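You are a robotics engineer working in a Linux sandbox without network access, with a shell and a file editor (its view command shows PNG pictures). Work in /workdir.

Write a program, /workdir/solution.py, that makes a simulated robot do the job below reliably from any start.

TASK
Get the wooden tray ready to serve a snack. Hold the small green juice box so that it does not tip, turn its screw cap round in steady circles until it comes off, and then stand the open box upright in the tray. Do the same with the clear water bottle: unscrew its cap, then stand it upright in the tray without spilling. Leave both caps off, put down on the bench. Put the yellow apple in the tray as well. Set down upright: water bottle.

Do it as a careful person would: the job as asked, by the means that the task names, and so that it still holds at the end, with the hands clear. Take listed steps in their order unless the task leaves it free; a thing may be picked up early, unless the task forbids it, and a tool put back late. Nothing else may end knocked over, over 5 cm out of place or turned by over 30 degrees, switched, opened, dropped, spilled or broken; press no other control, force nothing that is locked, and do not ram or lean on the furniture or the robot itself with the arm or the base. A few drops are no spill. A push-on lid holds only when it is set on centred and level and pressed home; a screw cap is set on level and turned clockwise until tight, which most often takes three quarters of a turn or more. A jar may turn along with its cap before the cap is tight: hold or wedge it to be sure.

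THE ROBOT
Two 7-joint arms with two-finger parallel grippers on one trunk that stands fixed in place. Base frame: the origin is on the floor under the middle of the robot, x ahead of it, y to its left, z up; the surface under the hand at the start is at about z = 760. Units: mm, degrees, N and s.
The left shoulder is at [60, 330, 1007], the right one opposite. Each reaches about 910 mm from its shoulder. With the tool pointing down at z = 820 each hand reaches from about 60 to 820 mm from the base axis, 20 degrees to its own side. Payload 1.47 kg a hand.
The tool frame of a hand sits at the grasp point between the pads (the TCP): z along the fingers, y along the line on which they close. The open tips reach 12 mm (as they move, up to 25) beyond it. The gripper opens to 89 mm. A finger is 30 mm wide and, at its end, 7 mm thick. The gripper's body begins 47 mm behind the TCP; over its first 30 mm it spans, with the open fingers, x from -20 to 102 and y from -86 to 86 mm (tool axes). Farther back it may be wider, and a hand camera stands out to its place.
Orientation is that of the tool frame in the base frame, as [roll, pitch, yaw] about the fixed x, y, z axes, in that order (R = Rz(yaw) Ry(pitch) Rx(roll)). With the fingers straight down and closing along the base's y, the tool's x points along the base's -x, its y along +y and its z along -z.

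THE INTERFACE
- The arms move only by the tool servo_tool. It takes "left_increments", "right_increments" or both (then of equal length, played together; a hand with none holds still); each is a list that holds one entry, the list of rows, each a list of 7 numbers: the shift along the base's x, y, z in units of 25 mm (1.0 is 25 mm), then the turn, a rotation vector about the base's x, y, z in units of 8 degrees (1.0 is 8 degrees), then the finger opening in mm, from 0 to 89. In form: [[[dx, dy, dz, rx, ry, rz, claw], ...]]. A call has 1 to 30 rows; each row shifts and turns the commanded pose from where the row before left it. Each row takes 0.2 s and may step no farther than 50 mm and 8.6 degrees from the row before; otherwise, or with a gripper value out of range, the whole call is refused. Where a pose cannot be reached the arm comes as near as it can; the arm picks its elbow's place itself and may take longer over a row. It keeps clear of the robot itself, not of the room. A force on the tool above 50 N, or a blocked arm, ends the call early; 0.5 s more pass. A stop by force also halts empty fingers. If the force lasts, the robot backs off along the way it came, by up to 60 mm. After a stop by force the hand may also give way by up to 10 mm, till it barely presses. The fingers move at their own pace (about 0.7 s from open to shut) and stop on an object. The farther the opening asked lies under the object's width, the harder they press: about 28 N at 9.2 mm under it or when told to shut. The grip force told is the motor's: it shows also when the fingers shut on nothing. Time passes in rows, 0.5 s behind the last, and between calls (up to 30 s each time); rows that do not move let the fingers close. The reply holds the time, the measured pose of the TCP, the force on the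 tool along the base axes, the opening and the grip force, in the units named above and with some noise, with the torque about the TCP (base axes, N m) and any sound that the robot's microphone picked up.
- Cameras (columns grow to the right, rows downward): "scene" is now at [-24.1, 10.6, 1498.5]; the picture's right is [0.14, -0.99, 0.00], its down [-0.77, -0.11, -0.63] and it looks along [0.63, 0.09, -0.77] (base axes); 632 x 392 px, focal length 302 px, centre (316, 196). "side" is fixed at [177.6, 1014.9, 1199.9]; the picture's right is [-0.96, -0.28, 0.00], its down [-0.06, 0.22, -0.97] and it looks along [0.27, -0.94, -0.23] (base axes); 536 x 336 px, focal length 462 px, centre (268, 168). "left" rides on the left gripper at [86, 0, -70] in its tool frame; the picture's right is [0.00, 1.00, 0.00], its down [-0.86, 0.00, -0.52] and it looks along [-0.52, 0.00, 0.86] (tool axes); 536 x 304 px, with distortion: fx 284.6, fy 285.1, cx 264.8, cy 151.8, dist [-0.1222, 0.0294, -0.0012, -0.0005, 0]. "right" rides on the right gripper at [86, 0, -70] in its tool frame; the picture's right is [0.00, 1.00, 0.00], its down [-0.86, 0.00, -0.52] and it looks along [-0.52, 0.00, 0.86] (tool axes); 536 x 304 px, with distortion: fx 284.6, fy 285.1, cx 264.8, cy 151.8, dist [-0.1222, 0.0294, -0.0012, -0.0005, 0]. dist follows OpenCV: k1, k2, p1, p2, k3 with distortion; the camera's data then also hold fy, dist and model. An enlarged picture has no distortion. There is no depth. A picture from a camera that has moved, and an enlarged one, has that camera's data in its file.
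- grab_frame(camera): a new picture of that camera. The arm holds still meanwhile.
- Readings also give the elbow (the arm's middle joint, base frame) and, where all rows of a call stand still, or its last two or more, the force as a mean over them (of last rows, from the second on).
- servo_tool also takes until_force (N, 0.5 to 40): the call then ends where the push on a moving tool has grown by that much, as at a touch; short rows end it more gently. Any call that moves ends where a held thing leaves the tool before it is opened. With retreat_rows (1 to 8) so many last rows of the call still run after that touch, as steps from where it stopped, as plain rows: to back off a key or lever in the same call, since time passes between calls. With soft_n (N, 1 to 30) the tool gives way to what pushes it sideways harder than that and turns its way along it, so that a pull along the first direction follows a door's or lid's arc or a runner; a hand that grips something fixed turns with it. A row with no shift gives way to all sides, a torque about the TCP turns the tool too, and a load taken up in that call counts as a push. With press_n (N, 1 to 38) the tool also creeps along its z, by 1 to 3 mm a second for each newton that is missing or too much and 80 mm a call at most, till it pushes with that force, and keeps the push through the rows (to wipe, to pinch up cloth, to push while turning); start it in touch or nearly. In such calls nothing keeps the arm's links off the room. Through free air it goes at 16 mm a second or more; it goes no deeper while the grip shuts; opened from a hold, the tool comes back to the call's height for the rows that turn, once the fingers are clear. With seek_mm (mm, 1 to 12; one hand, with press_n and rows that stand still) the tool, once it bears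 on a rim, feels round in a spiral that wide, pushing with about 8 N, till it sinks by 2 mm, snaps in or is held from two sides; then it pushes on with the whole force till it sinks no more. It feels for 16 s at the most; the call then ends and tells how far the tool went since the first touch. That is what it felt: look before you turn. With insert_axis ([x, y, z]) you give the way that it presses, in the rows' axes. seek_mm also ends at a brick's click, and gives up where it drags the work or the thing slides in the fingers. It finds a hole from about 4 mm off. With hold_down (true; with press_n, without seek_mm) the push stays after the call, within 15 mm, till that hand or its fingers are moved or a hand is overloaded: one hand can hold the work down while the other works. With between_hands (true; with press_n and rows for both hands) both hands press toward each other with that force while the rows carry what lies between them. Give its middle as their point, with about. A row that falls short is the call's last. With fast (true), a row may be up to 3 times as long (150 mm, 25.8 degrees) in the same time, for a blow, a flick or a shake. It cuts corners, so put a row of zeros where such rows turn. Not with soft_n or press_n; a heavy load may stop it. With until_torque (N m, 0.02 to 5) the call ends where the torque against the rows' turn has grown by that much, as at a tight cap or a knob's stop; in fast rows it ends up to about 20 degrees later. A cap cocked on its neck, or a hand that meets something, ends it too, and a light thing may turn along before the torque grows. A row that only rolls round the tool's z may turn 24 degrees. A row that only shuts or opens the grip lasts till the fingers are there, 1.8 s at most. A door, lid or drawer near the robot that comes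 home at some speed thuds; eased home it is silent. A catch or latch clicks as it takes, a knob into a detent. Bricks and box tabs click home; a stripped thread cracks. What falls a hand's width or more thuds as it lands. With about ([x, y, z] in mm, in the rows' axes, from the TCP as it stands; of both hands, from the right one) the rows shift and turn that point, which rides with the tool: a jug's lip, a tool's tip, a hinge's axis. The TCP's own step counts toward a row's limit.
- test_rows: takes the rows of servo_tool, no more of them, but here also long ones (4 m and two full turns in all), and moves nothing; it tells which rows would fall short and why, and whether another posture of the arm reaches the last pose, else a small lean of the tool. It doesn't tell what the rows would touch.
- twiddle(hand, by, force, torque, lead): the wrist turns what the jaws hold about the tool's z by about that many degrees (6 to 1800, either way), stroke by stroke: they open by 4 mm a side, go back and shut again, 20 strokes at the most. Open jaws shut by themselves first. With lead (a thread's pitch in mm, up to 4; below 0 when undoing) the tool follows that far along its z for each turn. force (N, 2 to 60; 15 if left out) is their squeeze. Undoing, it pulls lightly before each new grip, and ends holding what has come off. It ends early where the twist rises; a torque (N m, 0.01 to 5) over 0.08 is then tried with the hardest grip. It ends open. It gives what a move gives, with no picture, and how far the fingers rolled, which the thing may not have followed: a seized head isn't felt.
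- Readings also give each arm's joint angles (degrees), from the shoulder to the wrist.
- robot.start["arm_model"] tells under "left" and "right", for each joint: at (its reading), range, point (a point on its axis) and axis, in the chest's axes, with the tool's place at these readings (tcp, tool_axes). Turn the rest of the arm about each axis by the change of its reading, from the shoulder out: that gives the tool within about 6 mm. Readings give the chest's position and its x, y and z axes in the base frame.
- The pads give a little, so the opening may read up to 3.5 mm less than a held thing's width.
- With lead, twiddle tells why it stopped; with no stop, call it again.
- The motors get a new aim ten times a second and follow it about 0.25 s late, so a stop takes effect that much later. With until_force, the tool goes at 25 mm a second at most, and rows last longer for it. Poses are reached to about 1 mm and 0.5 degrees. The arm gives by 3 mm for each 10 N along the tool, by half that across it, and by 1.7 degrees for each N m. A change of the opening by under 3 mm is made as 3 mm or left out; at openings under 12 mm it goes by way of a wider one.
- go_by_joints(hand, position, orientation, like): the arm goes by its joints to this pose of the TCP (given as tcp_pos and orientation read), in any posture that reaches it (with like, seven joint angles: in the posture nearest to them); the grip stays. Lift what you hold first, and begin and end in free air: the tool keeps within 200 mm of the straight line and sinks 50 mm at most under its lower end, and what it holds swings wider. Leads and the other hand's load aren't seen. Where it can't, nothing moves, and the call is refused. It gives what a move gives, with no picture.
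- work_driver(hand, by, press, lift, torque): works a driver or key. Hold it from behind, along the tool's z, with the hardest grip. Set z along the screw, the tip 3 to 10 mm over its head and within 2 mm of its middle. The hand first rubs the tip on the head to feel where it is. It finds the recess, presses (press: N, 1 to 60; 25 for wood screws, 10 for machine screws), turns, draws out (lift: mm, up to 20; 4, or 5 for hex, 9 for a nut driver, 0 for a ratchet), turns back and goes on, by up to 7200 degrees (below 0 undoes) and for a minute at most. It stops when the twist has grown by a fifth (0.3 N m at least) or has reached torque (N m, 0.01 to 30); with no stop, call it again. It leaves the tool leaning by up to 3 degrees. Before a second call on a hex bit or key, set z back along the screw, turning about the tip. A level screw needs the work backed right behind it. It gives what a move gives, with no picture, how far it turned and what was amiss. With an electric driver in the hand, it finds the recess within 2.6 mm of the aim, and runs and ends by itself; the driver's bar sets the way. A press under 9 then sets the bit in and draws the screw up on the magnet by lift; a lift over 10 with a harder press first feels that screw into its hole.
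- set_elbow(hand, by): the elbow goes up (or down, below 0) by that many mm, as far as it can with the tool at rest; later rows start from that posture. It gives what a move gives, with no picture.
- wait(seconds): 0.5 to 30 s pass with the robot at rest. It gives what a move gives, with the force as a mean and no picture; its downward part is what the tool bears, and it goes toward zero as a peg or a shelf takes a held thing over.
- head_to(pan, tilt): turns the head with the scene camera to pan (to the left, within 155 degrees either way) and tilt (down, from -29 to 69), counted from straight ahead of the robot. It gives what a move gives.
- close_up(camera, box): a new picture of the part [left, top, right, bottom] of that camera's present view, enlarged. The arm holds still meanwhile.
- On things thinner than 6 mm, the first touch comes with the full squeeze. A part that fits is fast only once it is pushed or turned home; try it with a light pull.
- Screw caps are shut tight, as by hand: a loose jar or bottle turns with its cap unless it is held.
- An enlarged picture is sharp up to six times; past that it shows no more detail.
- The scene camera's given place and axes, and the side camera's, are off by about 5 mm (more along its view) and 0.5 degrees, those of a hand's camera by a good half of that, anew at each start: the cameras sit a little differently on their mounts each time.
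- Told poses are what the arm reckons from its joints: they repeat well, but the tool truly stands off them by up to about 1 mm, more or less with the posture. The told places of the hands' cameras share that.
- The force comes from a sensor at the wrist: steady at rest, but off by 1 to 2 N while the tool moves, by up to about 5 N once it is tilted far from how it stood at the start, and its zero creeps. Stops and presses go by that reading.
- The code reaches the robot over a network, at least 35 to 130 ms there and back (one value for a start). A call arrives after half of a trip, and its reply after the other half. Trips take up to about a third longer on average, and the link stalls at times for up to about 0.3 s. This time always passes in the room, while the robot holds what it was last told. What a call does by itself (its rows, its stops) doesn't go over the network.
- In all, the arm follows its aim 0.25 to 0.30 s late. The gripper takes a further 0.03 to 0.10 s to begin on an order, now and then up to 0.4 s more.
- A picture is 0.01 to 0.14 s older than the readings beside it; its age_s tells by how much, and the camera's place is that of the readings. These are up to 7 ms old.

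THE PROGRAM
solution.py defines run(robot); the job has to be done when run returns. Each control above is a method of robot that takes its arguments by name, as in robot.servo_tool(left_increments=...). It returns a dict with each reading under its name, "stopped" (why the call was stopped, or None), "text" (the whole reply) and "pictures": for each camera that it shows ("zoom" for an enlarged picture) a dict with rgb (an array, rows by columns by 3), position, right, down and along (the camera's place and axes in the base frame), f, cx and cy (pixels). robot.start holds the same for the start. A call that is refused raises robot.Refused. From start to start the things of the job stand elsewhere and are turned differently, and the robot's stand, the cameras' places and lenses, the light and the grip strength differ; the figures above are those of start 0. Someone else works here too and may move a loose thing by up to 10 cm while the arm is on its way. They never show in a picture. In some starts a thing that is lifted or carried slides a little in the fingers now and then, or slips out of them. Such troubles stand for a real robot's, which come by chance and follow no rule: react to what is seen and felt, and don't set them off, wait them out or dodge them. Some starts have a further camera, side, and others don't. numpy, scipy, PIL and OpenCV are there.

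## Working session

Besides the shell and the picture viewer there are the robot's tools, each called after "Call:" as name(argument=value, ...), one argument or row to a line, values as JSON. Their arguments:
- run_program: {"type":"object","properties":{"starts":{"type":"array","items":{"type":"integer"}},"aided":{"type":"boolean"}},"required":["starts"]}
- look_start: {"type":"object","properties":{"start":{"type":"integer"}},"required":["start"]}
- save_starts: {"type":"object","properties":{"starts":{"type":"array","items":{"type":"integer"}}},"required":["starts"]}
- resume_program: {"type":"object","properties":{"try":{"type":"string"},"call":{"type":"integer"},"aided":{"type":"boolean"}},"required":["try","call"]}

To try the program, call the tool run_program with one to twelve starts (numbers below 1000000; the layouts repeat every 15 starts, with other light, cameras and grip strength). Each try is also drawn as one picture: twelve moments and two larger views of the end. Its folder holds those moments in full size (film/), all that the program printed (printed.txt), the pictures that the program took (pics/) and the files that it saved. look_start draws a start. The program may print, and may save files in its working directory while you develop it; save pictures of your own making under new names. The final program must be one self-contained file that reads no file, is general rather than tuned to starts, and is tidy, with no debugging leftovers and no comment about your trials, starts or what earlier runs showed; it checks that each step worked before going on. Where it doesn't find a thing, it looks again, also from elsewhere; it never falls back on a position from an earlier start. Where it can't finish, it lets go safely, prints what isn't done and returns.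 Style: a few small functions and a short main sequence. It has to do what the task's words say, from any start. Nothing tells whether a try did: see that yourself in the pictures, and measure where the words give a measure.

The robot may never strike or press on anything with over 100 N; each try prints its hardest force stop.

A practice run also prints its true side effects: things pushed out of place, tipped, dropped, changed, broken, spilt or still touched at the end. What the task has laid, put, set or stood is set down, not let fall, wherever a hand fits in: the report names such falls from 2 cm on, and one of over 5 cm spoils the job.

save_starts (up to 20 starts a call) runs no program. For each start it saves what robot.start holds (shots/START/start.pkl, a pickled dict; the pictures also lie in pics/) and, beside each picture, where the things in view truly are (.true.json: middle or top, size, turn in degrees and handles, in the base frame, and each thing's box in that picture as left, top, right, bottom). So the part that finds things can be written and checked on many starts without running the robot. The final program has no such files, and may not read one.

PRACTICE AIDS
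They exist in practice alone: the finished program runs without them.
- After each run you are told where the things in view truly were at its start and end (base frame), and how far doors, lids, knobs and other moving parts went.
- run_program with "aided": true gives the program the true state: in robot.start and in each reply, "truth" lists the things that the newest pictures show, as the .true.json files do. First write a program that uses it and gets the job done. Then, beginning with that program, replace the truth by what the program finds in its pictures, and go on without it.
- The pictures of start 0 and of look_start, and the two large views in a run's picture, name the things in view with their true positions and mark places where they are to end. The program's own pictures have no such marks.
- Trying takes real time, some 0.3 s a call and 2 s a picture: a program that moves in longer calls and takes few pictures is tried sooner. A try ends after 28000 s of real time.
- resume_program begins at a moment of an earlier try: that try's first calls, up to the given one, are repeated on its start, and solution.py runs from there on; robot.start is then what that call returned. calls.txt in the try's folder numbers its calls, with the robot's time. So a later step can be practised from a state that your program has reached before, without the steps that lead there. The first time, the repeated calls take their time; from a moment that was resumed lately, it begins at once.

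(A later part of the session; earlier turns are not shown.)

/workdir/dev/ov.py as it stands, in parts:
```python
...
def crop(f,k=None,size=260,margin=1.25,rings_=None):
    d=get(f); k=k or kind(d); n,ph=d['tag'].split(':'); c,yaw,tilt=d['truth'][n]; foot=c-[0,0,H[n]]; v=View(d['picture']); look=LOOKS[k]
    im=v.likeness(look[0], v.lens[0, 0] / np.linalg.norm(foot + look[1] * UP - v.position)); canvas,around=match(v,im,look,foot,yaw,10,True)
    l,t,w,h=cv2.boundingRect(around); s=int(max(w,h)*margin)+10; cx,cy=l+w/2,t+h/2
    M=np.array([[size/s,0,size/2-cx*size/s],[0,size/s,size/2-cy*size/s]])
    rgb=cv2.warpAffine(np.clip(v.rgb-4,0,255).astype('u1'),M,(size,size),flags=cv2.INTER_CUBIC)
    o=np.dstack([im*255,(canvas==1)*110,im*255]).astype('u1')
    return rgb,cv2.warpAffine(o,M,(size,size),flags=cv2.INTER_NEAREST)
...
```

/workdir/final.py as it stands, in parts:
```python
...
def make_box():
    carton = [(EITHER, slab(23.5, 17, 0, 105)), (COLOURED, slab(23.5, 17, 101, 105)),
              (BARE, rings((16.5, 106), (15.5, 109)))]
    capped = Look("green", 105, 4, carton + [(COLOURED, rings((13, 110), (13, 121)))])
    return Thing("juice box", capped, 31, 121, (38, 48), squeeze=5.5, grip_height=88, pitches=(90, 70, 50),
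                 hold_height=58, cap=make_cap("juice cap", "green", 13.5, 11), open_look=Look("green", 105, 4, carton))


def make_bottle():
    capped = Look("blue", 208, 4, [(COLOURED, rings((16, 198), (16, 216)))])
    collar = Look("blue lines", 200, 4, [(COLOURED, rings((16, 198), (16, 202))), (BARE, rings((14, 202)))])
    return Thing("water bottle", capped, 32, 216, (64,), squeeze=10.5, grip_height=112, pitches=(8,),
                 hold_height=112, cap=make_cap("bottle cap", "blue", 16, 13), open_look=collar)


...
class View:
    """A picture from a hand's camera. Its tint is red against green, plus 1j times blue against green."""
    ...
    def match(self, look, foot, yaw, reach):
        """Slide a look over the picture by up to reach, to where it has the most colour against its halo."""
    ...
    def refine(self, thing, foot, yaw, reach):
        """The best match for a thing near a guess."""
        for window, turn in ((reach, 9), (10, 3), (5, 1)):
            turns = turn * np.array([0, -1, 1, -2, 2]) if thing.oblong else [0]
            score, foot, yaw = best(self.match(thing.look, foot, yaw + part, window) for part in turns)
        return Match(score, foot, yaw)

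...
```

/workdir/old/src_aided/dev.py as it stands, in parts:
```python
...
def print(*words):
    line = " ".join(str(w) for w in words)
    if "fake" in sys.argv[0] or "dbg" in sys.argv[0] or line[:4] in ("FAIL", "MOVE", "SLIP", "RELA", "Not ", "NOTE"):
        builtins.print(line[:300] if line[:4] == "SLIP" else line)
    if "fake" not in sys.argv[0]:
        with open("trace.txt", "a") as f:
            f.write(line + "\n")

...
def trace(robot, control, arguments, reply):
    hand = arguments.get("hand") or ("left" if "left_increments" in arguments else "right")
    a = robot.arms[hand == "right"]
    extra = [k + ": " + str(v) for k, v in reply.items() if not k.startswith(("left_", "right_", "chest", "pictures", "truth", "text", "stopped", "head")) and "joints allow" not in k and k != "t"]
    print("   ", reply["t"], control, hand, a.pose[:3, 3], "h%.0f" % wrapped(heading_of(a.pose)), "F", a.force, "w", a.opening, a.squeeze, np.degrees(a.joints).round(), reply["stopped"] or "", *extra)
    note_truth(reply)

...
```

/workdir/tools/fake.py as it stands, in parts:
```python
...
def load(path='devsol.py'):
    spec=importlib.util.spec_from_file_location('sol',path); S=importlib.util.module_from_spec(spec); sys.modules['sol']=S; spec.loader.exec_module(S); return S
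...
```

Call:
run_program(
  starts=[30,31,32,33,34,35,36,37],
)

```text
start 30: the program ran to its end; ended at 587 s after 273 calls; force stops 0; side effects: none; picture: runs/012_start30/film.png
truly, at the start (base frame, mm): juice box middle [305.0, -120.0, 819.0], turned -60.0 degrees; tray top [824.0, 182.0, 772.0], turned 6.0 degrees; water bottle middle [276.0, 391.0, 866.0], turned -90.0 degrees; apple middle [359.0, -306.0, 793.0], turned -148.0 degrees; lid middle [276.0, 391.0, 970.0], turned -90.0 degrees; lid middle [305.0, -120.0, 876.0], turned -60.0 degrees
truly, at the end (base frame, mm): juice box middle [890.0, 155.0, 831.0], turned 63.0 degrees; tray top [824.0, 182.0, 772.0], turned 6.0 degrees; water bottle middle [799.0, 253.0, 879.0], turned 151.0 degrees; apple middle [743.0, 108.0, 805.0], turned -88.0 degrees
truly, parts that move: scalloped lunch box front wall turns from 0 (shut) to 90 (open) degrees: 89.3 at the start, 89.3 to 89.3 on the way, 89.3 at the end; scalloped lunch box right front flap turns from 0 (shut) to 90 (open) degrees: 89.7 at the start, 89.7 to 89.7 on the way, 89.7 at the end; scalloped lunch box left front flap turns from 0 (shut) to 90 (open) degrees: 89.7 at the start, 89.7 to 89.7 on the way, 89.7 at the end; scalloped lunch box left wall turns from 0 (shut) to 90 (open) degrees: 89.3 at the start, 89.3 to 89.3 on the way, 89.3 at the end; scalloped lunch box right wall turns from 0 (shut) to 90 (open) degrees: 89.3 at the start, 89.3 to 89.3 on the way, 89.3 at the end; scalloped lunch box left back flap turns from 0 (shut) to 90 (open) degrees: 89.7 at the start, 89.7 to 89.7 on the way, 89.7 at the end; scalloped lunch box left skirt turns from 0 (shut) to 90 (open) degrees: 89.3 at the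 start, 89.3 to 89.3 on the way, 89.3 at the end; scalloped lunch box back wall turns from 0 (shut) to 90 (open) degrees: 89.3 at the start, 89.3 to 89.3 on the way, 89.3 at the end

start 31: the program ran to its end; ended at 725 s after 321 calls; force stops 0; side effects: none; picture: runs/012_start31/film.png
truly, at the start (base frame, mm): juice box middle [386.0, -97.0, 819.0], turned -70.0 degrees; tray top [746.0, -2.0, 772.0], turned 139.0 degrees; water bottle middle [347.0, -2.0, 866.0], turned 26.0 degrees; apple middle [467.0, -295.0, 793.0], turned -91.0 degrees; lid middle [347.0, -2.0, 970.0], turned 26.0 degrees; lid middle [386.0, -97.0, 876.0], turned -70.0 degrees
truly, at the end (base frame, mm): juice box middle [823.0, -14.0, 831.0], turned -36.0 degrees; tray top [746.0, -2.0, 772.0], turned 139.0 degrees; water bottle middle [748.0, -95.0, 878.0], turned 125.0 degrees; apple middle [681.0, 58.0, 805.0], turned -169.0 degrees
truly, parts that move: sixth folded box blank right back flap turns from 0 (shut) to 90 (open) degrees: -0.3 at the start, -0.3 to -0.3 on the way, -0.3 at the end; fourth folded box blank left back flap turns from 0 (shut) to 90 (open) degrees: 0.5 at the start, 0.5 to 0.5 on the way, 0.5 at the end; seventh folded box blank right back flap turns from 0 (shut) to 90 (open) degrees: -0.1 at the start, -0.1 to -0.1 on the way, -0.1 at the end; box blank right back flap turns from 0 (shut) to 90 (open) degrees: 0 at the start, 0 to 0 on the way, 0 at the end; sixth folded box blank right skirt turns from 0 (shut) to 90 (open) degrees: 0.2 at the start, 0.2 to 0.2 on the way, 0.2 at the end; fourth folded box blank left skirt turns from 0 (shut) to 90 (open) degrees: -0.2 at the start, -0.2 to -0.2 on the way, -0.2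 at the end; first folded box blank right skirt turns from 0 (shut) to 90 (open) degrees: 0 at the start, 0 to 0 on the way, 0 at the end; fourth folded box blank back wall turns from 0 (shut) to 90 (open) degrees: 0.2 at the start, 0.2 to 0.2 on the way, 0.2 at the end

start 32: the program ran to its end; ended at 640 s after 294 calls; force stops 0; side effects: none; picture: runs/012_start32/film.png
truly, at the start (base frame, mm): juice box middle [371.0, 193.0, 819.0], turned 83.0 degrees; tray top [736.0, 176.0, 772.0], turned -176.0 degrees; water bottle middle [407.0, 341.0, 866.0], turned -16.0 degrees; apple middle [314.0, -154.0, 793.0], turned -158.0 degrees; lid middle [371.0, 193.0, 876.0], turned 83.0 degrees; lid middle [407.0, 341.0, 970.0], turned -17.0 degrees; first creased box blank right front flap middle [372.0, 913.0, 792.0], turned to 65.6 degrees (shut 0.0, open 90.0); second creased box blank right front flap middle [375.0, 916.0, 793.0], turned to 63.9 degrees (shut 0.0, open 90.0); third creased box blank right front flap middle [372.0, 920.0, 793.0], turned to 61.4 degrees (shut 0.0, open 90.0); fourth creased box blank right front flap middle [375.0, 923.0, 793.0], turned to 59.8 degrees (shut 0.0, open 90.0); fifth creased box blank right front flap middle [375.0, 926.0, 794.0], turned to 58.3 degrees (shut 0.0, open 90.0); sixth creased box blank right front flap middle [377.0, 931.0, 793.0], turned to 55.0 degrees (shut 0.0, open 90.0); seventh creased box blank right front flap middle [374.0, 933.0, 794.0], turned to 54.0 degrees (shut 0.0, open 90.0); eighth creased box blank right front flap middle [377.0, 936.0, 795.0], turned to 52.9 degrees (shut 0.0, open 90.0); ninth creased box blank right front flap middle [377.0, 941.0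, 794.0], turned to 50.1 degrees (shut 0.0, open 90.0); eleventh creased box blank right front flap middle [377.0, 946.0, 796.0], turned to 48.3 degrees (shut 0.0, open 90.0)
truly, at the end (base frame, mm): juice box middle [637.0, 245.0, 831.0], turned 89.0 degrees; tray top [736.0, 176.0, 772.0], turned -176.0 degrees; water bottle middle [609.0, 99.0, 878.0], turned -36.0 degrees; apple middle [789.0, 181.0, 805.0], turned -98.0 degrees
truly, parts that move: first creased box blank right front flap turns from 0 (shut) to 90 (open) degrees: 65.6 at the start, 65.6 to 65.6 on the way, 65.6 at the end; second creased box blank right front flap turns from 0 (shut) to 90 (open) degrees: 63.9 at the start, 63.9 to 63.9 on the way, 63.9 at the end; third creased box blank right front flap turns from 0 (shut) to 90 (open) degrees: 61.4 at the start, 61.4 to 61.4 on the way, 61.4 at the end; fourth creased box blank right front flap turns from 0 (shut) to 90 (open) degrees: 59.8 at the start, 59.8 to 59.8 on the way, 59.8 at the end; fifth creased box blank right front flap turns from 0 (shut) to 90 (open) degrees: 58.3 at the start, 58.3 to 58.3 on the way, 58.3 at the end; sixth creased box blank right front flap turns from 0 (shut) to 90 (open) degrees: 55 at the start, 55 to 55 on the way, 55 at the end; seventh creased box blank right front flap turns from 0 (shut) to 90 (open) degrees: 54 at the start, 54 to 54 on the way, 54 at the end; eighth creased box blank right front flap turns from 0 (shut) to 90 (open) degrees: 52.9 at the start, 52.9 to 52.9 on the way, 52.9 at the end

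start 33: the program ran to its end; ended at 680 s after 307 calls; force stops 0; side effects: none; picture: runs/012_start33/film.png
truly, at the start (base frame, mm): juice box middle [342.0, 2.0, 819.0], turned -110.0 degrees; tray top [810.0, 49.0, 772.0], turned 163.0 degrees; water bottle middle [444.0, 341.0, 866.0], turned -30.0 degrees; apple middle [404.0, -343.0, 793.0], turned 109.0 degrees; lid middle [444.0, 341.0, 970.0], turned -30.0 degrees; lid middle [342.0, 2.0, 876.0], turned -110.0 degrees
truly, at the end (base frame, mm): juice box middle [878.0, 68.0, 831.0], turned -25.0 degrees; tray top [810.0, 49.0, 772.0], turned 163.0 degrees; water bottle middle [843.0, -37.0, 878.0], turned -111.0 degrees; apple middle [748.0, 35.0, 805.0], turned 148.0 degrees
truly, parts that move: scalloped lunch box front wall turns from 0 (shut) to 90 (open) degrees: 89.3 at the start, 89.3 to 89.3 on the way, 89.3 at the end; scalloped lunch box right front flap turns from 0 (shut) to 90 (open) degrees: 89.7 at the start, 89.7 to 89.7 on the way, 89.7 at the end; scalloped lunch box left front flap turns from 0 (shut) to 90 (open) degrees: 89.7 at the start, 89.7 to 89.7 on the way, 89.7 at the end; box blank right back flap turns from 0 (shut) to 90 (open) degrees: 0 at the start, 0 to 0 on the way, 0 at the end; box blank right wall turns from 0 (shut) to 90 (open) degrees: -0 at the start, -0 to -0 on the way, -0 at the end; box blank right skirt turns from 0 (shut) to 90 (open) degrees: 148.2 at the start, 148.2 to 148.2 on the way, 148.2 at the end; box blank right lid flap turns from 0 (shut) to 90 (open) degrees: 160.2 at the start, 160.2 to 160.2 on the way, 160.2 at the end; box blank right front flap turns from 0 (shut) to 90 (open) degrees: -0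 at the start, -0 to -0 on the way, -0 at the end

start 34: the program ran to its end; ended at 586 s after 272 calls; force stops 0; side effects: none; picture: runs/012_start34/film.png
truly, at the start (base frame, mm): juice box middle [351.0, 34.0, 819.0], turned 76.0 degrees; tray top [590.0, 183.0, 772.0], turned 91.0 degrees; water bottle middle [372.0, 284.0, 866.0], turned -110.0 degrees; apple middle [283.0, -222.0, 793.0], turned -40.0 degrees; lid middle [372.0, 284.0, 970.0], turned -110.0 degrees; lid middle [351.0, 34.0, 876.0], turned 76.0 degrees
truly, at the end (base frame, mm): juice box middle [626.0, 317.0, 831.0], turned 15.0 degrees; tray top [590.0, 183.0, 772.0], turned 91.0 degrees; water bottle middle [515.0, 242.0, 878.0], turned -88.0 degrees; apple middle [597.0, 94.0, 805.0], turned -40.0 degrees
truly, parts that move: box blank right back flap turns from 0 (shut) to 90 (open) degrees: 0 at the start, 0 to 0 on the way, 0 at the end; box blank right skirt turns from 0 (shut) to 90 (open) degrees: 148.2 at the start, 148.2 to 148.2 on the way, 148.2 at the end; box blank lid turns from -179 (shut) to 0 (open) degrees: -179.1 at the start, -179.1 to -179.1 on the way, -179.1 at the end; box blank right wall turns from 0 (shut) to 90 (open) degrees: -0 at the start, -0 to -0 on the way, -0 at the end; box blank left back flap turns from 0 (shut) to 90 (open) degrees: 0 at the start, 0 to 0 on the way, 0 at the end; box blank left skirt turns from 0 (shut) to 90 (open) degrees: 84 at the start, 84 to 84 on the way, 84 at the end; box blank right lid flap turns from 0 (shut) to 90 (open) degrees: 160.2 at the start, 160.2 to 160.2 on the way, 160.2 at the end; first folded box blank left back flap turns from 0 (shut) to 90 (open) degrees: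 -0 at the start, -0 to -0 on the way, -0 at the end

start 35: the program ran to its end; ended at 632 s after 284 calls; force stops 0; side effects: none; picture: runs/012_start35/film.png
truly, at the start (base frame, mm): juice box middle [299.0, -16.0, 819.0], turned -105.0 degrees; tray top [739.0, 199.0, 772.0], turned -179.0 degrees; water bottle middle [369.0, 117.0, 866.0], turned -178.0 degrees; apple middle [408.0, -235.0, 793.0], turned -178.0 degrees; lid middle [369.0, 117.0, 970.0], turned -178.0 degrees; lid middle [299.0, -16.0, 876.0], turned -105.0 degrees
truly, at the end (base frame, mm): juice box middle [796.0, 236.0, 832.0], turned -43.0 degrees; tray top [739.0, 199.0, 772.0], turned -179.0 degrees; water bottle middle [799.0, 126.0, 879.0], turned 102.0 degrees; apple middle [682.0, 197.0, 806.0], turned 118.0 degrees; scalloped lunch box front skirt middle [420.0, -815.0, 1010.0], turned to 89.3 degrees (shut 0.0, open 90.0); scalloped lunch box right skirt middle [326.0, -787.0, 926.0], turned to 89.3 degrees (shut 0.0, open 90.0)
truly, parts that move: scalloped lunch box front skirt turns from 0 (shut) to 90 (open) degrees: 89.3 at the start, 89.3 to 89.3 on the way, 89.3 at the end; scalloped lunch box right skirt turns from 0 (shut) to 90 (open) degrees: 89.3 at the start, 89.3 to 89.3 on the way, 89.3 at the end; scalloped lunch box front wall turns from 0 (shut) to 90 (open) degrees: 89.3 at the start, 89.3 to 89.3 on the way, 89.3 at the end; scalloped lunch box left wall turns from 0 (shut) to 90 (open) degrees: 89.3 at the start, 89.3 to 89.3 on the way, 89.3 at the end; scalloped lunch box right wall turns from 0 (shut) to 90 (open) degrees: 89.3 at the start, 89.3 to 89.3 on the way, 89.3 at the end; scalloped lunch box left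 skirt turns from 0 (shut) to 90 (open) degrees: 89.3 at the start, 89.3 to 89.3 on the way, 89.3 at the end; scalloped lunch box back wall turns from 0 (shut) to 90 (open) degrees: 89.3 at the start, 89.3 to 89.3 on the way, 89.3 at the end; scalloped lunch box lid turns from 90 (shut) to -30 (open) degrees: -19.4 at the start, -19.4 to -19.4 on the way, -19.4 at the end

start 36: the program ran to its end; ended at 598 s after 269 calls; force stops 0; side effects: none; picture: runs/012_start36/film.png
truly, at the start (base frame, mm): juice box middle [308.0, 205.0, 819.0], turned -130.0 degrees; tray top [795.0, 75.0, 772.0], turned 52.0 degrees; water bottle middle [426.0, 49.0, 866.0], turned 136.0 degrees; apple middle [433.0, -104.0, 793.0], turned 10.0 degrees; lid middle [426.0, 49.0, 970.0], turned 135.0 degrees; lid middle [308.0, 205.0, 876.0], turned -130.0 degrees
truly, at the end (base frame, mm): juice box middle [862.0, 138.0, 831.0], turned -31.0 degrees; tray top [795.0, 75.0, 772.0], turned 52.0 degrees; water bottle middle [820.0, 224.0, 878.0], turned -145.0 degrees; apple middle [775.0, 65.0, 805.0], turned -40.0 degrees
truly, parts that move: scalloped lunch box front wall turns from 0 (shut) to 90 (open) degrees: 89.3 at the start, 89.3 to 89.3 on the way, 89.3 at the end; scalloped lunch box right front flap turns from 0 (shut) to 90 (open) degrees: 89.7 at the start, 89.7 to 89.7 on the way, 89.7 at the end; box blank right back flap turns from 0 (shut) to 90 (open) degrees: 0 at the start, 0 to 0 on the way, 0 at the end; box blank right skirt turns from 0 (shut) to 90 (open) degrees: 148.2 at the start, 148.2 to 148.2 on the way, 148.2 at the end; box blank right wall turns from 0 (shut) to 90 (open) degrees: -0 at the start, -0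 to -0 on the way, -0 at the end; box blank lid turns from -179 (shut) to 0 (open) degrees: -179.1 at the start, -179.1 to -179.1 on the way, -179.1 at the end; box blank right lid flap turns from 0 (shut) to 90 (open) degrees: 160.2 at the start, 160.2 to 160.2 on the way, 160.2 at the end; box blank right front flap turns from 0 (shut) to 90 (open) degrees: -0 at the start, -0 to -0 on the way, -0 at the end
FAIL survey go_by_joints was refused: it found no way there; nothing moved

start 37: the program ran to its end; ended at 638 s after 296 calls; force stops 0; side effects: none; picture: runs/012_start37/film.png
truly, at the start (base frame, mm): juice box middle [510.0, 246.0, 819.0], turned 147.0 degrees; tray top [799.0, 176.0, 772.0], turned 4.0 degrees; water bottle middle [379.0, 30.0, 866.0], turned -78.0 degrees; apple middle [403.0, -239.0, 793.0], turned -131.0 degrees; lid middle [379.0, 30.0, 970.0], turned -78.0 degrees; lid middle [510.0, 246.0, 876.0], turned 147.0 degrees
truly, at the end (base frame, mm): juice box middle [893.0, 218.0, 831.0], turned 166.0 degrees; tray top [799.0, 176.0, 772.0], turned 4.0 degrees; water bottle middle [824.0, 107.0, 878.0], turned 6.0 degrees; apple middle [714.0, 169.0, 805.0], turned -150.0 degrees; scalloped lunch box right lid flap middle [379.0, -813.0, 996.0], turned to 89.3 degrees (shut 0.0, open 90.0); scalloped lunch box front skirt middle [470.0, -815.0, 1010.0], turned to 89.3 degrees (shut 0.0, open 90.0); scalloped lunch box right skirt middle [376.0, -787.0, 926.0], turned to 89.3 degrees (shut 0.0, open 90.0)
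truly, parts that move: scalloped lunch box right lid flap turns from 0 (shut) to 90 (open) degrees: 89.3 at the start, 89.3 to 89.3 on the way, 89.3 at the end; scalloped lunch box front skirt turns from 0 (shut) to 90 (open) degrees: 89.3 at the start, 89.3 to 89.3 on the way, 89.3 at the end; scalloped lunch box right skirt turns from 0 (shut) to 90 (open) degrees: 89.3 at the start, 89.3 to 89.3 on the way, 89.3 at the end; box blank right back flap turns from 0 (shut) to 90 (open) degrees: 0 at the start, 0 to 0 on the way, 0 at the end; scalloped lunch box front wall turns from 0 (shut) to 90 (open) degrees: 89.3 at the start, 89.3 to 89.3 on the way, 89.3 at the end; scalloped lunch box right front flap turns from 0 (shut) to 90 (open) degrees: 89.7 at the start, 89.7 to 89.7 on the way, 89.7 at the end; scalloped lunch box left front flap turns from 0 (shut) to 90 (open) degrees: 89.7 at the start, 89.7 to 89.7 on the way, 89.7 at the end; scalloped lunch box right wall turns from 0 (shut) to 90 (open) degrees: 89.3 at the start, 89.3 to 89.3 on the way, 89.3 at the end
```

```bash
cd /workdir && python tools/brief.py runs/012_* && ls runs/012_start30 | grep -v shot_ && cat runs/012_start*/printed.txt | head -20
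```

```text
012_start30 jL46 jL12 wR54 wL0 aL28 | conf water bottle 0.52 [4.5 | stand 0.68 juice | sag 3 | gain 0.01 | F 5@273.2 | pics 74 
012_start31 jR37 jR34 jL16 wR56 wL0 aR35 | conf juice box 0.53 [-0.2   | stand 0.52 water | sag 12 | gain 0.02 | F 4@605.8 | pics 84 
012_start32 jL109 jR48 jL-9 wR54 wR6 aL0 | conf water bottle 0.56 [ 1. | stand 0.64 juice | sag 3 | gain 0.02 | F 4@561.0 | pics 84 
012_start33 jL106 jL47 jL5 wR54 wL5 aL35 | conf juice box 0.44 [-1.4   | stand 0.47 water | sag 3 | gain 0.05 | F 4@337.6 | pics 85 
012_start34 jL98 jR44 jL26 wR49 aL49 | conf juice box 0.56 [-2.4   | stand 0.73 juice | sag 3 | gain 0.03 | F 5@425.5 | pics 78 
012_start35 jL82 jL33 jL4 wR56 aR47 | conf water bottle 0.69 [3.7 | stand 0.72 juice | sag 6 | gain 0.02 | F 5@487.0 | pics 78 
012_start36 jL33 jL16 wL53 wL28 aR42 | conf water bottle 0.54 [ 3. | stand 0.66 water | sag 6 | gain 0.07 | F 3@437.0 | pics 75 
      FAIL survey go_by_joints was refused: it found no way there; nothing moved
012_start37 jL98 jR43 jL32 wR56 wL7 aR29 | conf juice box 0.54 [0.3 0. | stand 0.73 tray | sag 3 | gain 0.01 | F 5@196.4 | pics 84 
calls.txt
film
film.png
pics
printed.txt
solution.py
trace.txt
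FAIL survey go_by_joints was refused: it found no way there; nothing moved
```

View /workdir/runs/012_start31/film.png

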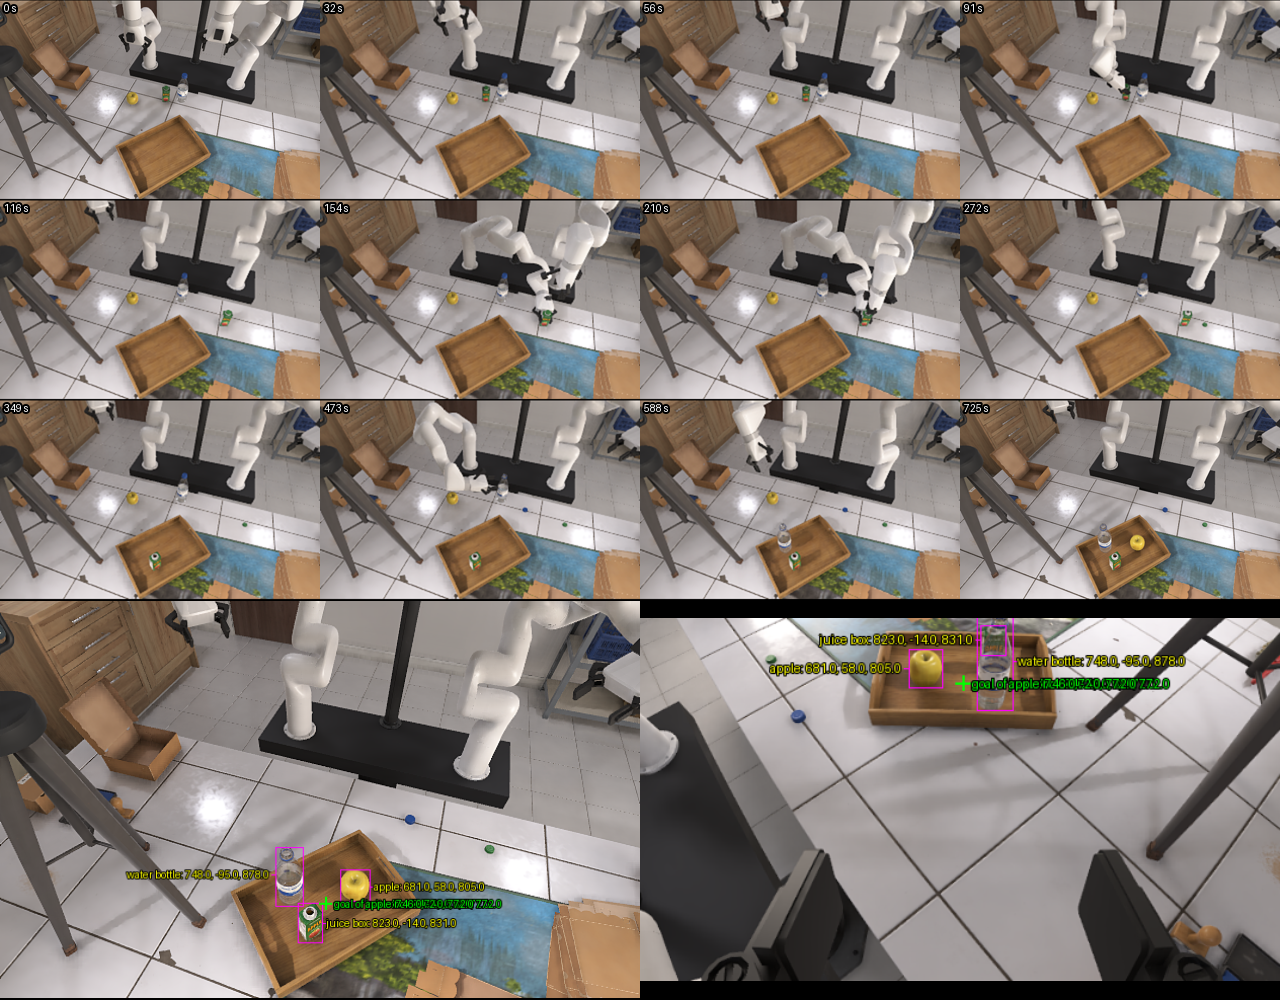

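```bash
cd /workdir && cat > tools/ends.py <<'EOF'
"""The large end views of runs, side by side."""
import sys
from PIL import Image, ImageDraw
out, *runs = sys.argv[1:]
cols = 3
W, H = 520, 325
sheet = Image.new('RGB', (cols * W, -(-len(runs) // cols) * H))
for i, r in enumerate(runs):
    im = Image.open(r + '/film.png').convert('RGB')
    im = im.crop((0, 600, 640, 1000)).resize((W, H), Image.LANCZOS)
    ImageDraw.Draw(im).text((4, 4), r[5:], fill=(255, 0, 0))
    sheet.paste(im, (i % cols * W, i // cols * H))
sheet.save(out)
EOF
python tools/ends.py view/ends012.png runs/012_*; for s in 31 33; do echo == $s; grep -nE "^(uncap|serve|survey|take|carry)|stand water|scan water|confirm (water|juice box)" runs/012_start$s/trace.txt | tail -48 | cut -c1-90; done
```

```text
== 31
203:      confirm juice box 0.78 [1.  0.3]  
206:      confirm juice box 0.81 [0.8 0.2]  
209:      confirm juice box 0.83 [0.6 0.2]  
214:      confirm juice box 0.53 [-0.2  0.8]  
215:carry juice box (-14, array([821.9, -13.4, 859.9]))
235:      confirm juice box 0.81 [1.8 0.3]  
239:uncap water bottle
240:survey water bottle
243:      scan water bottle 0.81 [346.5  -2.2 760. ] 
244:  stand water bottle [346.5  -2.2 760. ] 0 0.81 
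247:take water bottle ('right', 56)
253:      confirm water bottle 0.82 [-1.9  4.9]  
256:      confirm water bottle 0.89 [-2.1  4.8]  
259:      confirm water bottle 0.83 [-0.8  5. ]  
270:      confirm water bottle 0.88 [-1.2 -3.5]  
274:      confirm water bottle 0.79 [ 0.6 -5.3]  
284:carry bottle cap (-14, array([385., 160., 786.]))
307:serve water bottle
313:survey tray
327:      scan water bottle 0.72 [346.8  -1.1 760. ] 
328:  stand water bottle [346.8  -1.1 760. ] 0 0.72 
331:take water bottle ('left', 0)
337:      confirm water bottle 0.58 [ 0.8 -1.3]  
340:      confirm water bottle 0.54 [ 1.3 -0.6]  
343:      confirm water bottle 0.62 [ 1.6 -0.7]  
348:carry water bottle (-20, array([747.4, -93.1, 884.4]))
368:      confirm water bottle 0.62 [-2.5  0.8]  
372:serve apple
373:survey tray
379:      scan water bottle 0.52 [ 756.5 -100.9  760. ] 
391:take apple ('right', 35)
408:carry apple (4, array([683.8,  59.4, 808.4]))
432:uncap juice box
433:survey juice cap
441:serve juice box
442:survey tray
448:      scan water bottle 0.50 [756.6 -99.5 760. ] 
454:      scan water bottle 0.62 [752.9 -98.9 760. ] 
461:uncap water bottle
462:survey bottle cap
469:serve water bottle
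470:survey tray
476:      scan water bottle 0.51 [756.8 -98.  760. ] 
484:      scan water bottle 0.63 [ 753.1 -100.6  760. ] 
485:  stand water bottle [749.4 -97.4 772. ] 0 0.52 
489:serve apple
490:survey tray
496:      scan water bottle 0.48 [756.9 -98.1 760. ] 
== 33
192:      confirm juice box 0.84 [-3.1 -1.7]  
195:      confirm juice box 0.86 [-2.6 -2. ]  
200:      confirm juice box 0.51 [-2.4  0.7]  
201:carry juice box (-20, array([875.4,  67.7, 859.9]))
221:      confirm juice box 0.90 [2.3 0.3]  
225:uncap water bottle
226:survey water bottle
229:      scan water bottle 0.86 [444.3 338.3 760. ] 
230:  stand water bottle [444.3 338.3 760. ] 0 0.86 
233:take water bottle ('right', 54)
239:      confirm water bottle 0.79 [-1.7  5.9]  
242:      confirm water bottle 0.84 [-1.6  5.1]  
245:      confirm water bottle 0.84 [-1.5  4.5]  
255:      confirm water bottle 0.87 [ 1.8 -1.7]  
259:      confirm water bottle 0.83 [-0.6  1.1]  
269:carry bottle cap (-32, array([385., 440., 786.]))
291:serve water bottle
298:survey tray
308:      scan water bottle 0.72 [444.3 338.8 760. ] 
309:  stand water bottle [444.3 338.8 760. ] 0 0.72 
312:take water bottle ('left', 5)
320:      confirm water bottle 0.58 [ 0.5 -1. ]  
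323:      confirm water bottle 0.61 [ 0.9 -1.1]  
326:      confirm water bottle 0.69 [1.9 1.7]  
331:carry water bottle (-12, array([842.2, -37.5, 884.2]))
351:      confirm water bottle 0.68 [ 0.9 -1.9]  
356:serve apple
357:survey tray
362:      scan water bottle 0.52 [848.  -43.3 760. ] 
375:take apple ('left', 35)
393:carry apple (9, array([747.4,  36.1, 807.3]))
417:uncap juice box
418:survey juice cap
424:serve juice box
425:survey tray
430:      scan water bottle 0.46 [848.4 -44.6 760. ] 
436:      scan water bottle 0.66 [846.1 -46.4 760. ] 
442:uncap water bottle
443:survey bottle cap
450:serve water bottle
451:survey tray
456:      scan water bottle 0.51 [849.  -44.3 760. ] 
468:      scan water bottle 0.64 [847.5 -38.9 760. ] 
469:  stand water bottle [843.6 -38.3 772. ] 0 0.47 
473:serve apple
474:survey tray
479:      scan water bottle 0.51 [847.7 -43.9 760. ] 
486:      scan water bottle 0.66 [847.3 -42.3 760. ] 
```

View /workdir/view/ends012.png

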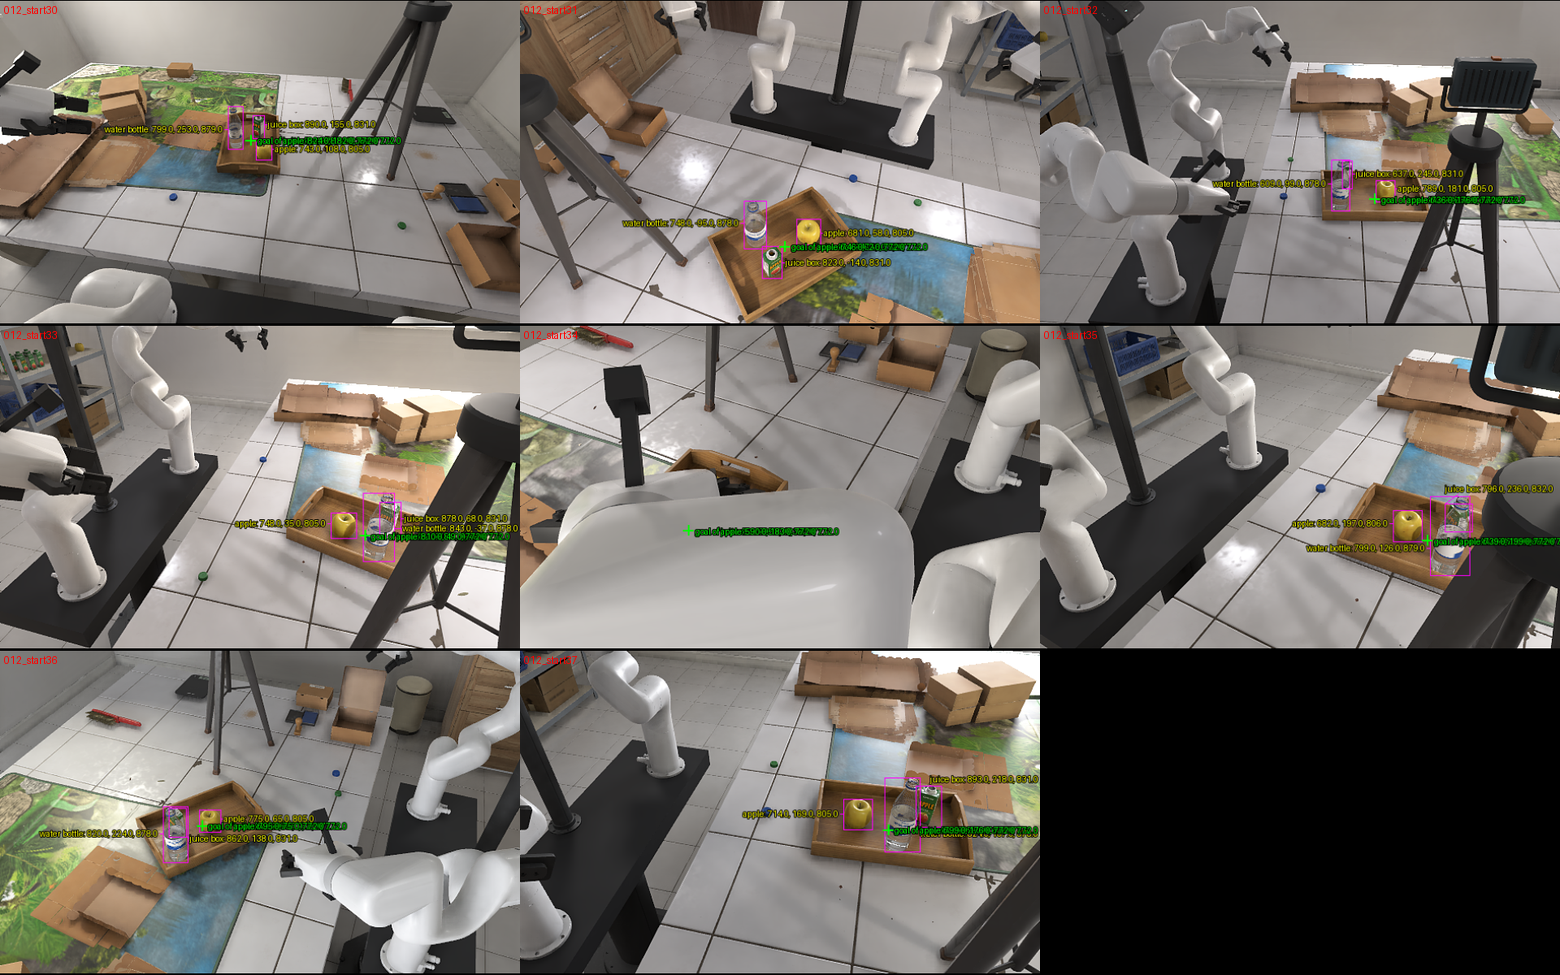

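```bash
cd /workdir && cat > tools/topdown.py <<'EOF'
import sys,pickle,numpy as np,cv2
tiles=[]
for s in range(15):
    p=pickle.load(open(f'shots/{s}/start.pkl','rb'))['pictures']['scene']
    K=np.array([[p['f'],0,p['cx']],[0,p.get('fy',p['f']),p['cy']],[0,0,1]]); R=np.array([p['right'],p['down'],p['along']])
    k=4.0
    xs=np.arange(1000,150,-k); ys=np.arange(620,-620,-k)
    X,Y=np.meshgrid(xs,ys,indexing='ij'); P=np.stack([X,Y,0*X+760],-1)-p['position']
    q=P@(K@R).T; q=(q[...,:2]/np.maximum(q[...,2:],1)).astype(np.float32)
    im=cv2.remap(p['rgb'],q[...,0],q[...,1],cv2.INTER_LINEAR)
    for x in (385,420,455):
        for y in range(-440,441,40): cv2.circle(im,(int((620-y)/k),int((1000-x)/k)),1,(255,0,0),-1)
    cv2.putText(im,str(s),(3,14),0,0.5,(255,255,0),1)
    tiles.append(im)
cv2.imwrite('view/topdown.png',np.vstack([np.hstack(tiles[i:i+5]) for i in (0,5,10)])[...,::-1])
EOF
python tools/topdown.py
```

```text
(no output)
```

View /workdir/view/topdown.png

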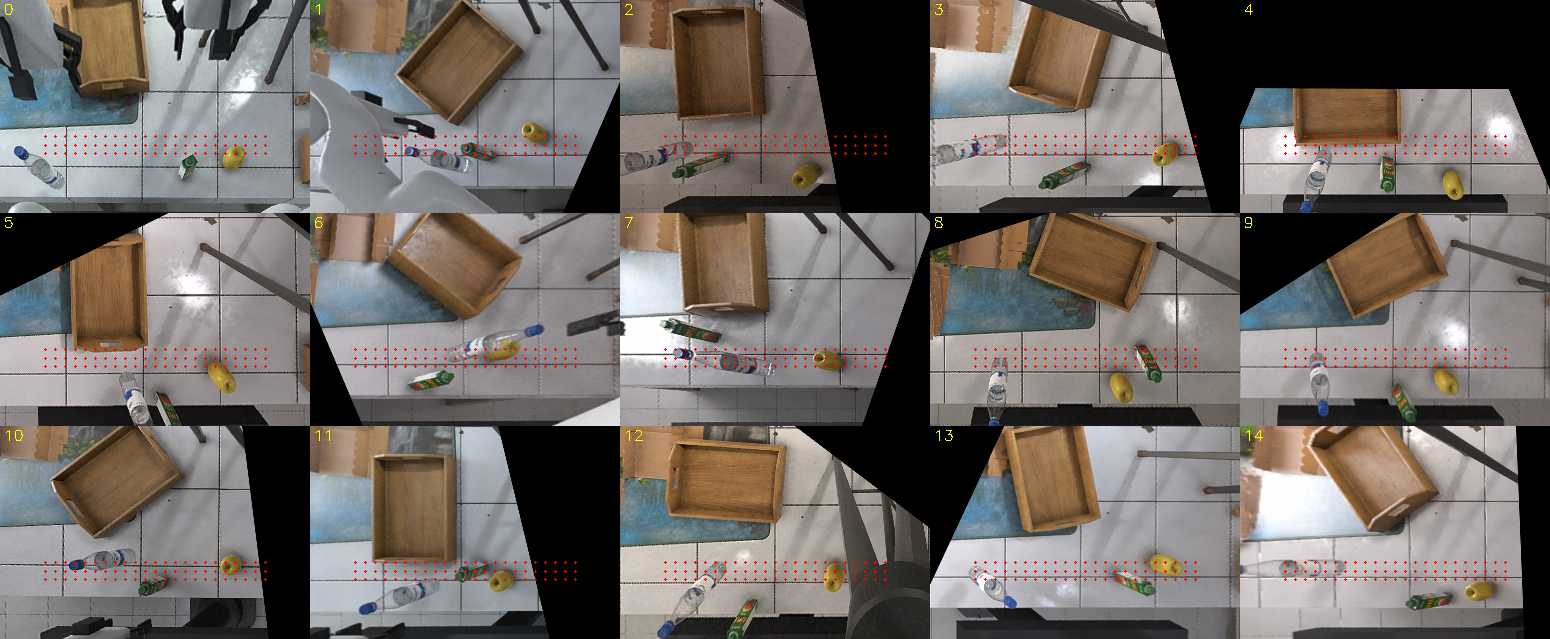

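```bash
cd /workdir && cat > tools/jumps.py <<'EOF'
"""Jumps of a thing's seen place that no hand accounts for, and slides."""
import sys,re,numpy as np
for f in sys.argv[1:]:
    last={}; out=[]; sags={}
    for l in open(f+'/trace.txt'):
        s=l.strip()
        if m:=re.match(r'stand (.*?) \[(.*?)\]',s):
            p=np.array(m[2].split(),float)[:2]
            if m[1] in last and np.linalg.norm(p-last[m[1]])>14: out.append(f'{m[1]} {last[m[1]]}->{p}')
            last[m[1]]=p
        elif m:=re.match(r'carry (.*?) \(.*array\(\[(.*?)\]',s):
            last.pop(m[1],None); cur=sags.setdefault(m[1],[])
        elif s.startswith('sag'): cur.append(round(float(s.split()[-1])))
    print(f[5:],out,{k:v for k,v in sags.items() if max(v or [0])>6})
EOF
python tools/jumps.py runs/011_* runs/012_*; cat tools/events.py | head -30; grep -h "TRUE" runs/011_start17/trace.txt | head -0; grep -B12 -A6 "FAIL" runs/012_start36/trace.txt | cut -c1-170; grep -B4 -A3 "FAIL" runs/011_start24/trace.txt | cut -c1-170; grep -n "go_by" runs/012_start36/calls.txt | head -3
```

```text
011_start17 [] {'juice box': [3, 3, 0, 0, 0, 0, 0, 9], 'water bottle': [12, 12, 15, 3, 15, 3, 3, 3, 0]}
011_start20 [] {}
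011_start24 [] {'juice box': [0, 0, 0, 3, 9, 12, 12, 12]}
011_start26 [] {}
012_start30 [] {}
012_start31 [] {'juice box': [6, 6, 6, 12, 3, 3, 3, 3]}
012_start32 [] {}
012_start33 [] {}
012_start34 [] {}
012_start35 [] {}
012_start36 ['tray [801.6  67.3]->[792.5  78. ]'] {}
012_start37 [] {}
"""List truth changes with the preceding trace line, to spot outside moves and slides."""
import sys,re
import numpy as np
for f in sys.argv[1:]:
    print('==',f)
    held=None; last=None; rel=None
    for l in open(f+'/trace.txt'):
        m=re.match(r'\s+([\d.]+) (\w+) (\w+) \[(.*?)\] h(\S+) F \[(.*?)\] w (\S+) (\S+)',l)
        if m: last=(float(m[1]),m[2],m[3],np.array(m[4].split(),float),float(m[7]),float(m[8]))
        if 'out of reach' in l or 'left the' in l or 'sound' in l or 'heard' in l: print('  !',l.strip()[:60],'...',l.strip()[130:420])
        m=re.match(r'\s+TRUE (.*?) \[(.*?)\] -> \[(.*?)\] (\S+) (\S+)',l)
        if m and last:
            a,b=np.array(m[2].split(),float),np.array(m[3].split(),float)
            off=b-last[3]
            if 'cap' in m[1] and np.hypot(*off[:2])<6 and off[2]>-15: continue
            if np.hypot(*off[:2])>8: print('  free',last[0],m[1],a,b,m[4],m[5])
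            else: print('  held',last[0],m[1],'dz %.0f'%off[2],'tilt',m[5],'w',last[4],last[5])
serve juice box
    163.1 servo_tool left [308.7 206.4 817.2] h-130 F [-2.   2.1  0.3] w 69.5 0.1 [ -34.   36.   24.  128.   32.   89. -158.] 
    165.1 servo_tool left [350.  256.  866.7] h-130 F [-2.   2.   0.2] w 69.5 0.0 [ -37.   34.   23.  119.   29.  101. -154.] 
    167.3 servo_tool left [ 350.7  255.7 1054.3] h-130 F [-2.1  2.1  0.2] w 69.5 0.1 [ -42.   12.   26.  115.   40.  124. -143.] 
    169.5 go_by_joints left [ 339.3  460.5 1229.9] h-50 F [0.7 0.8 0.6] w 69.5 0.0 [ -73.  -27.    2.  116.   58.  116. -106.] 
survey tray
    171.6 go_by_joints left [ 445.3  379.7 1341.7] h-36 F [0.8 0.7 0.5] w 69.5 0.1 [-94. -32.  28.  97.  76. 115. -70.] 
    173.8 go_by_joints left [ 645.5  129.9 1231.8] h-19 F [ 1.  -0.2  0.9] w 69.5 0.0 [-98. -61.  59.  90.  86.  82. -38.] 
    picture 19 left look_down
      scan tray 0.77 [792.8  78.1 760. ] 
  stand tray [792.8  78.1 760. ] 52 0.77 
    179.3 go_by_joints left [ 435.7  -45.  1218.1] h-99 F [-1.1  2.   0.2] w 69.5 0.1 [-58. -13.  69. 107.  86.  93. -86.] 
FAIL survey go_by_joints was refused: it found no way there; nothing moved
    182.0 go_by_joints left [ 483.5  239.2 1215.5] h-73 F [-0.1  1.4  0.3] w 69.5 0.1 [-61. -20.  33. 112.  71. 103. -94.] 
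    184.3 go_by_joints left [ 339.8  459.6 1230.1] h-50 F [0.7 0.7 0.7] w 69.5 0.1 [ -57.  -27.   -8.  117.   54.  111. -103.] 
serve juice box
survey tray
    187.4 go_by_joints right [ 424.6    6.6 1313.7] h72 F [ 0.3  0.3 -0.3] w 49.2 0.1 [ 54. -23. -18. 107.  37.  52. -47.] 
    189.1 go_by_joints right [ 656.2    1.9 1231.9] h29 F [ 0.   0.4 -0.3] w 49.2 0.0 [ 57.  13. -33.  80.  12.  45.  -7.] 
    298.6 go_by_joints left [ 340.3  460.1 1230.4] h-50 F [ 1.9  0.  -1.2] w 69.9 0.0 [ -0. -44. -40. 121.  33.  88. -83.] 
  plan_hold water bottle 1.8s [('right', 55), ('right', 55), ('right', 54), ('right', 53), ('right', 49), ('right', 45)]
take water bottle ('right', 55)
    302.1 go_by_joints right [ 464.7 -212.  1251.6] h85 F [ 0.8 -0.3 -2. ] w 69.6 0.1 [  -6.  -14.  -12.  118.   78.  100. -110.] 
FAIL uncap go_by_joints was refused: it found no way there; nothing moved
    304.0 go_by_joints right [ 339.9 -459.5 1230.4] h50 F [ 0.3  0.2 -1.7] w 69.6 0.0 [ -45.  -29.  -16.  118.   51.  106. -100.] 
uncap water bottle
survey water bottle
1:1 2.4 s go_by_joints
2:2 5.0 s go_by_joints
3:3 7.4 s go_by_joints
```

```bash
cd /workdir && cat > tools/first.py <<'EOF'
"""How far from its true starting place each thing was when first seen and when first gripped."""
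import sys,re,json,numpy as np
for f in sys.argv[1:]:
    s=int(f.split('start')[1])%15
    T={x['name']:np.array(x.get('centre',x.get('top')))[:2] for x in json.load(open(f'shots/{s}/pics/000_scene.true.json'))['things']}
    worst={}; done=set()
    for l in open(f+'/trace.txt'):
        l=l.strip()
        if (m:=re.match(r'stand (.*?) \[(.*?)\]',l)) and m[1] in T and m[1] not in done:
            worst[m[1]]=max(worst.get(m[1],0),round(np.linalg.norm(np.array(m[2].split(),float)[:2]-T[m[1]])))
        elif m:=re.match(r'carry (.*?) \(',l): done.add(m[1])
    print(f[5:],worst)
EOF
python tools/first.py runs/011_* runs/012_*; ls runs | wc -l; python tools/events.py runs/00[3-9]_* runs/010_* runs/011_* 2>/dev/null | grep -E "free|==" | awk '/==/{n=$2;next}{print n,$0}' | grep -v cap | cut -c1-130 | head -30
```

```text
011_start17 {'tray': 2, 'juice box': 1, 'apple': 3, 'water bottle': 2}
011_start20 {'apple': 13, 'tray': 7, 'juice box': 6, 'water bottle': 6}
011_start24 {'apple': 7, 'tray': 9, 'juice box': 4, 'water bottle': 7}
011_start26 {'apple': 5, 'tray': 6, 'juice box': 5, 'water bottle': 2}
012_start30 {'apple': 4, 'tray': 3, 'juice box': 3, 'water bottle': 4}
012_start31 {'apple': 5, 'tray': 8, 'juice box': 4, 'water bottle': 3}
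012_start32 {'tray': 3, 'juice box': 2, 'apple': 8, 'water bottle': 3}
012_start33 {'tray': 3, 'juice box': 4, 'water bottle': 3, 'apple': 6}
012_start34 {'tray': 3, 'apple': 6, 'juice box': 1, 'water bottle': 1}
012_start35 {'apple': 9, 'tray': 3, 'juice box': 6, 'water bottle': 4}
012_start36 {'tray': 10, 'juice box': 7, 'apple': 7, 'water bottle': 4}
012_start37 {'juice box': 2, 'apple': 5, 'tray': 5, 'water bottle': 2}
37
```

```bash
cd /workdir && export OMP_NUM_THREADS=1 OPENBLAS_NUM_THREADS=1 && cat > dev/e4.py <<'EOF'
import sys,glob,pickle,numpy as np
sys.path.insert(0,'.')
import final as S
from dataclasses import replace
res={}
for f in sorted(glob.glob('runs/01[12]_*/shot_*.pkl')):
    d=pickle.load(open(f,'rb'))
    if d['tag']!='look_down': continue
    v=None
    for t in (S.make_box(),S.make_bottle()):
        foot,yaw,is_open=d['belief'][t.name]
        if foot is None: continue
        v=v or S.View(d['picture'])
        ray=foot+t.look.level*S.UP-v.position
        if np.degrees(np.arccos(ray@d['picture']['along']/np.linalg.norm(ray)))>20: continue
        a,b=(v.refine(replace(t,look=l),foot,yaw,20).score for l in (t.look,t.open_look))
        res.setdefault((t.name,is_open,foot[2]>765),[]).append((a-b,a,b,f))
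for k,r in res.items():
    r.sort(); x=np.array([q[:3] for q in r])
    print(k,len(r),'capped-open: min %.2f med %.2f max %.2f'%(x[0,0],np.median(x[:,0]),x[-1,0]),'capped',x[:,1].min().round(2),x[:,1].max().round(2),'open',x[:,2].min().round(2),x[:,2].max().round(2))
EOF
python dev/e4.py
```

```text
('water bottle', False, np.False_) 25 capped-open: min 0.64 med 0.68 max 0.79 capped 0.8 0.88 open 0.08 0.19
('juice box', False, np.False_) 37 capped-open: min 0.15 med 0.18 max 0.27 capped 0.71 0.8 open 0.44 0.64
('juice box', True, np.False_) 12 capped-open: min -0.39 med -0.36 max -0.32 capped 0.37 0.41 open 0.7 0.79
('juice box', True, np.True_) 78 capped-open: min -0.39 med -0.30 max -0.23 capped 0.3 0.44 open 0.57 0.84
('water bottle', True, np.False_) 10 capped-open: min -0.73 med -0.69 max -0.66 capped 0.01 0.03 open 0.68 0.76
('water bottle', True, np.True_) 45 capped-open: min -0.76 med -0.44 max -0.36 capped 0.0 0.05 open 0.36 0.77/workdir/dev/e4.py:15: RuntimeWarning: invalid value encountered in arccos
  if np.degrees(np.arccos(ray@d['picture']['along']/np.linalg.norm(ray)))>20: continue
```

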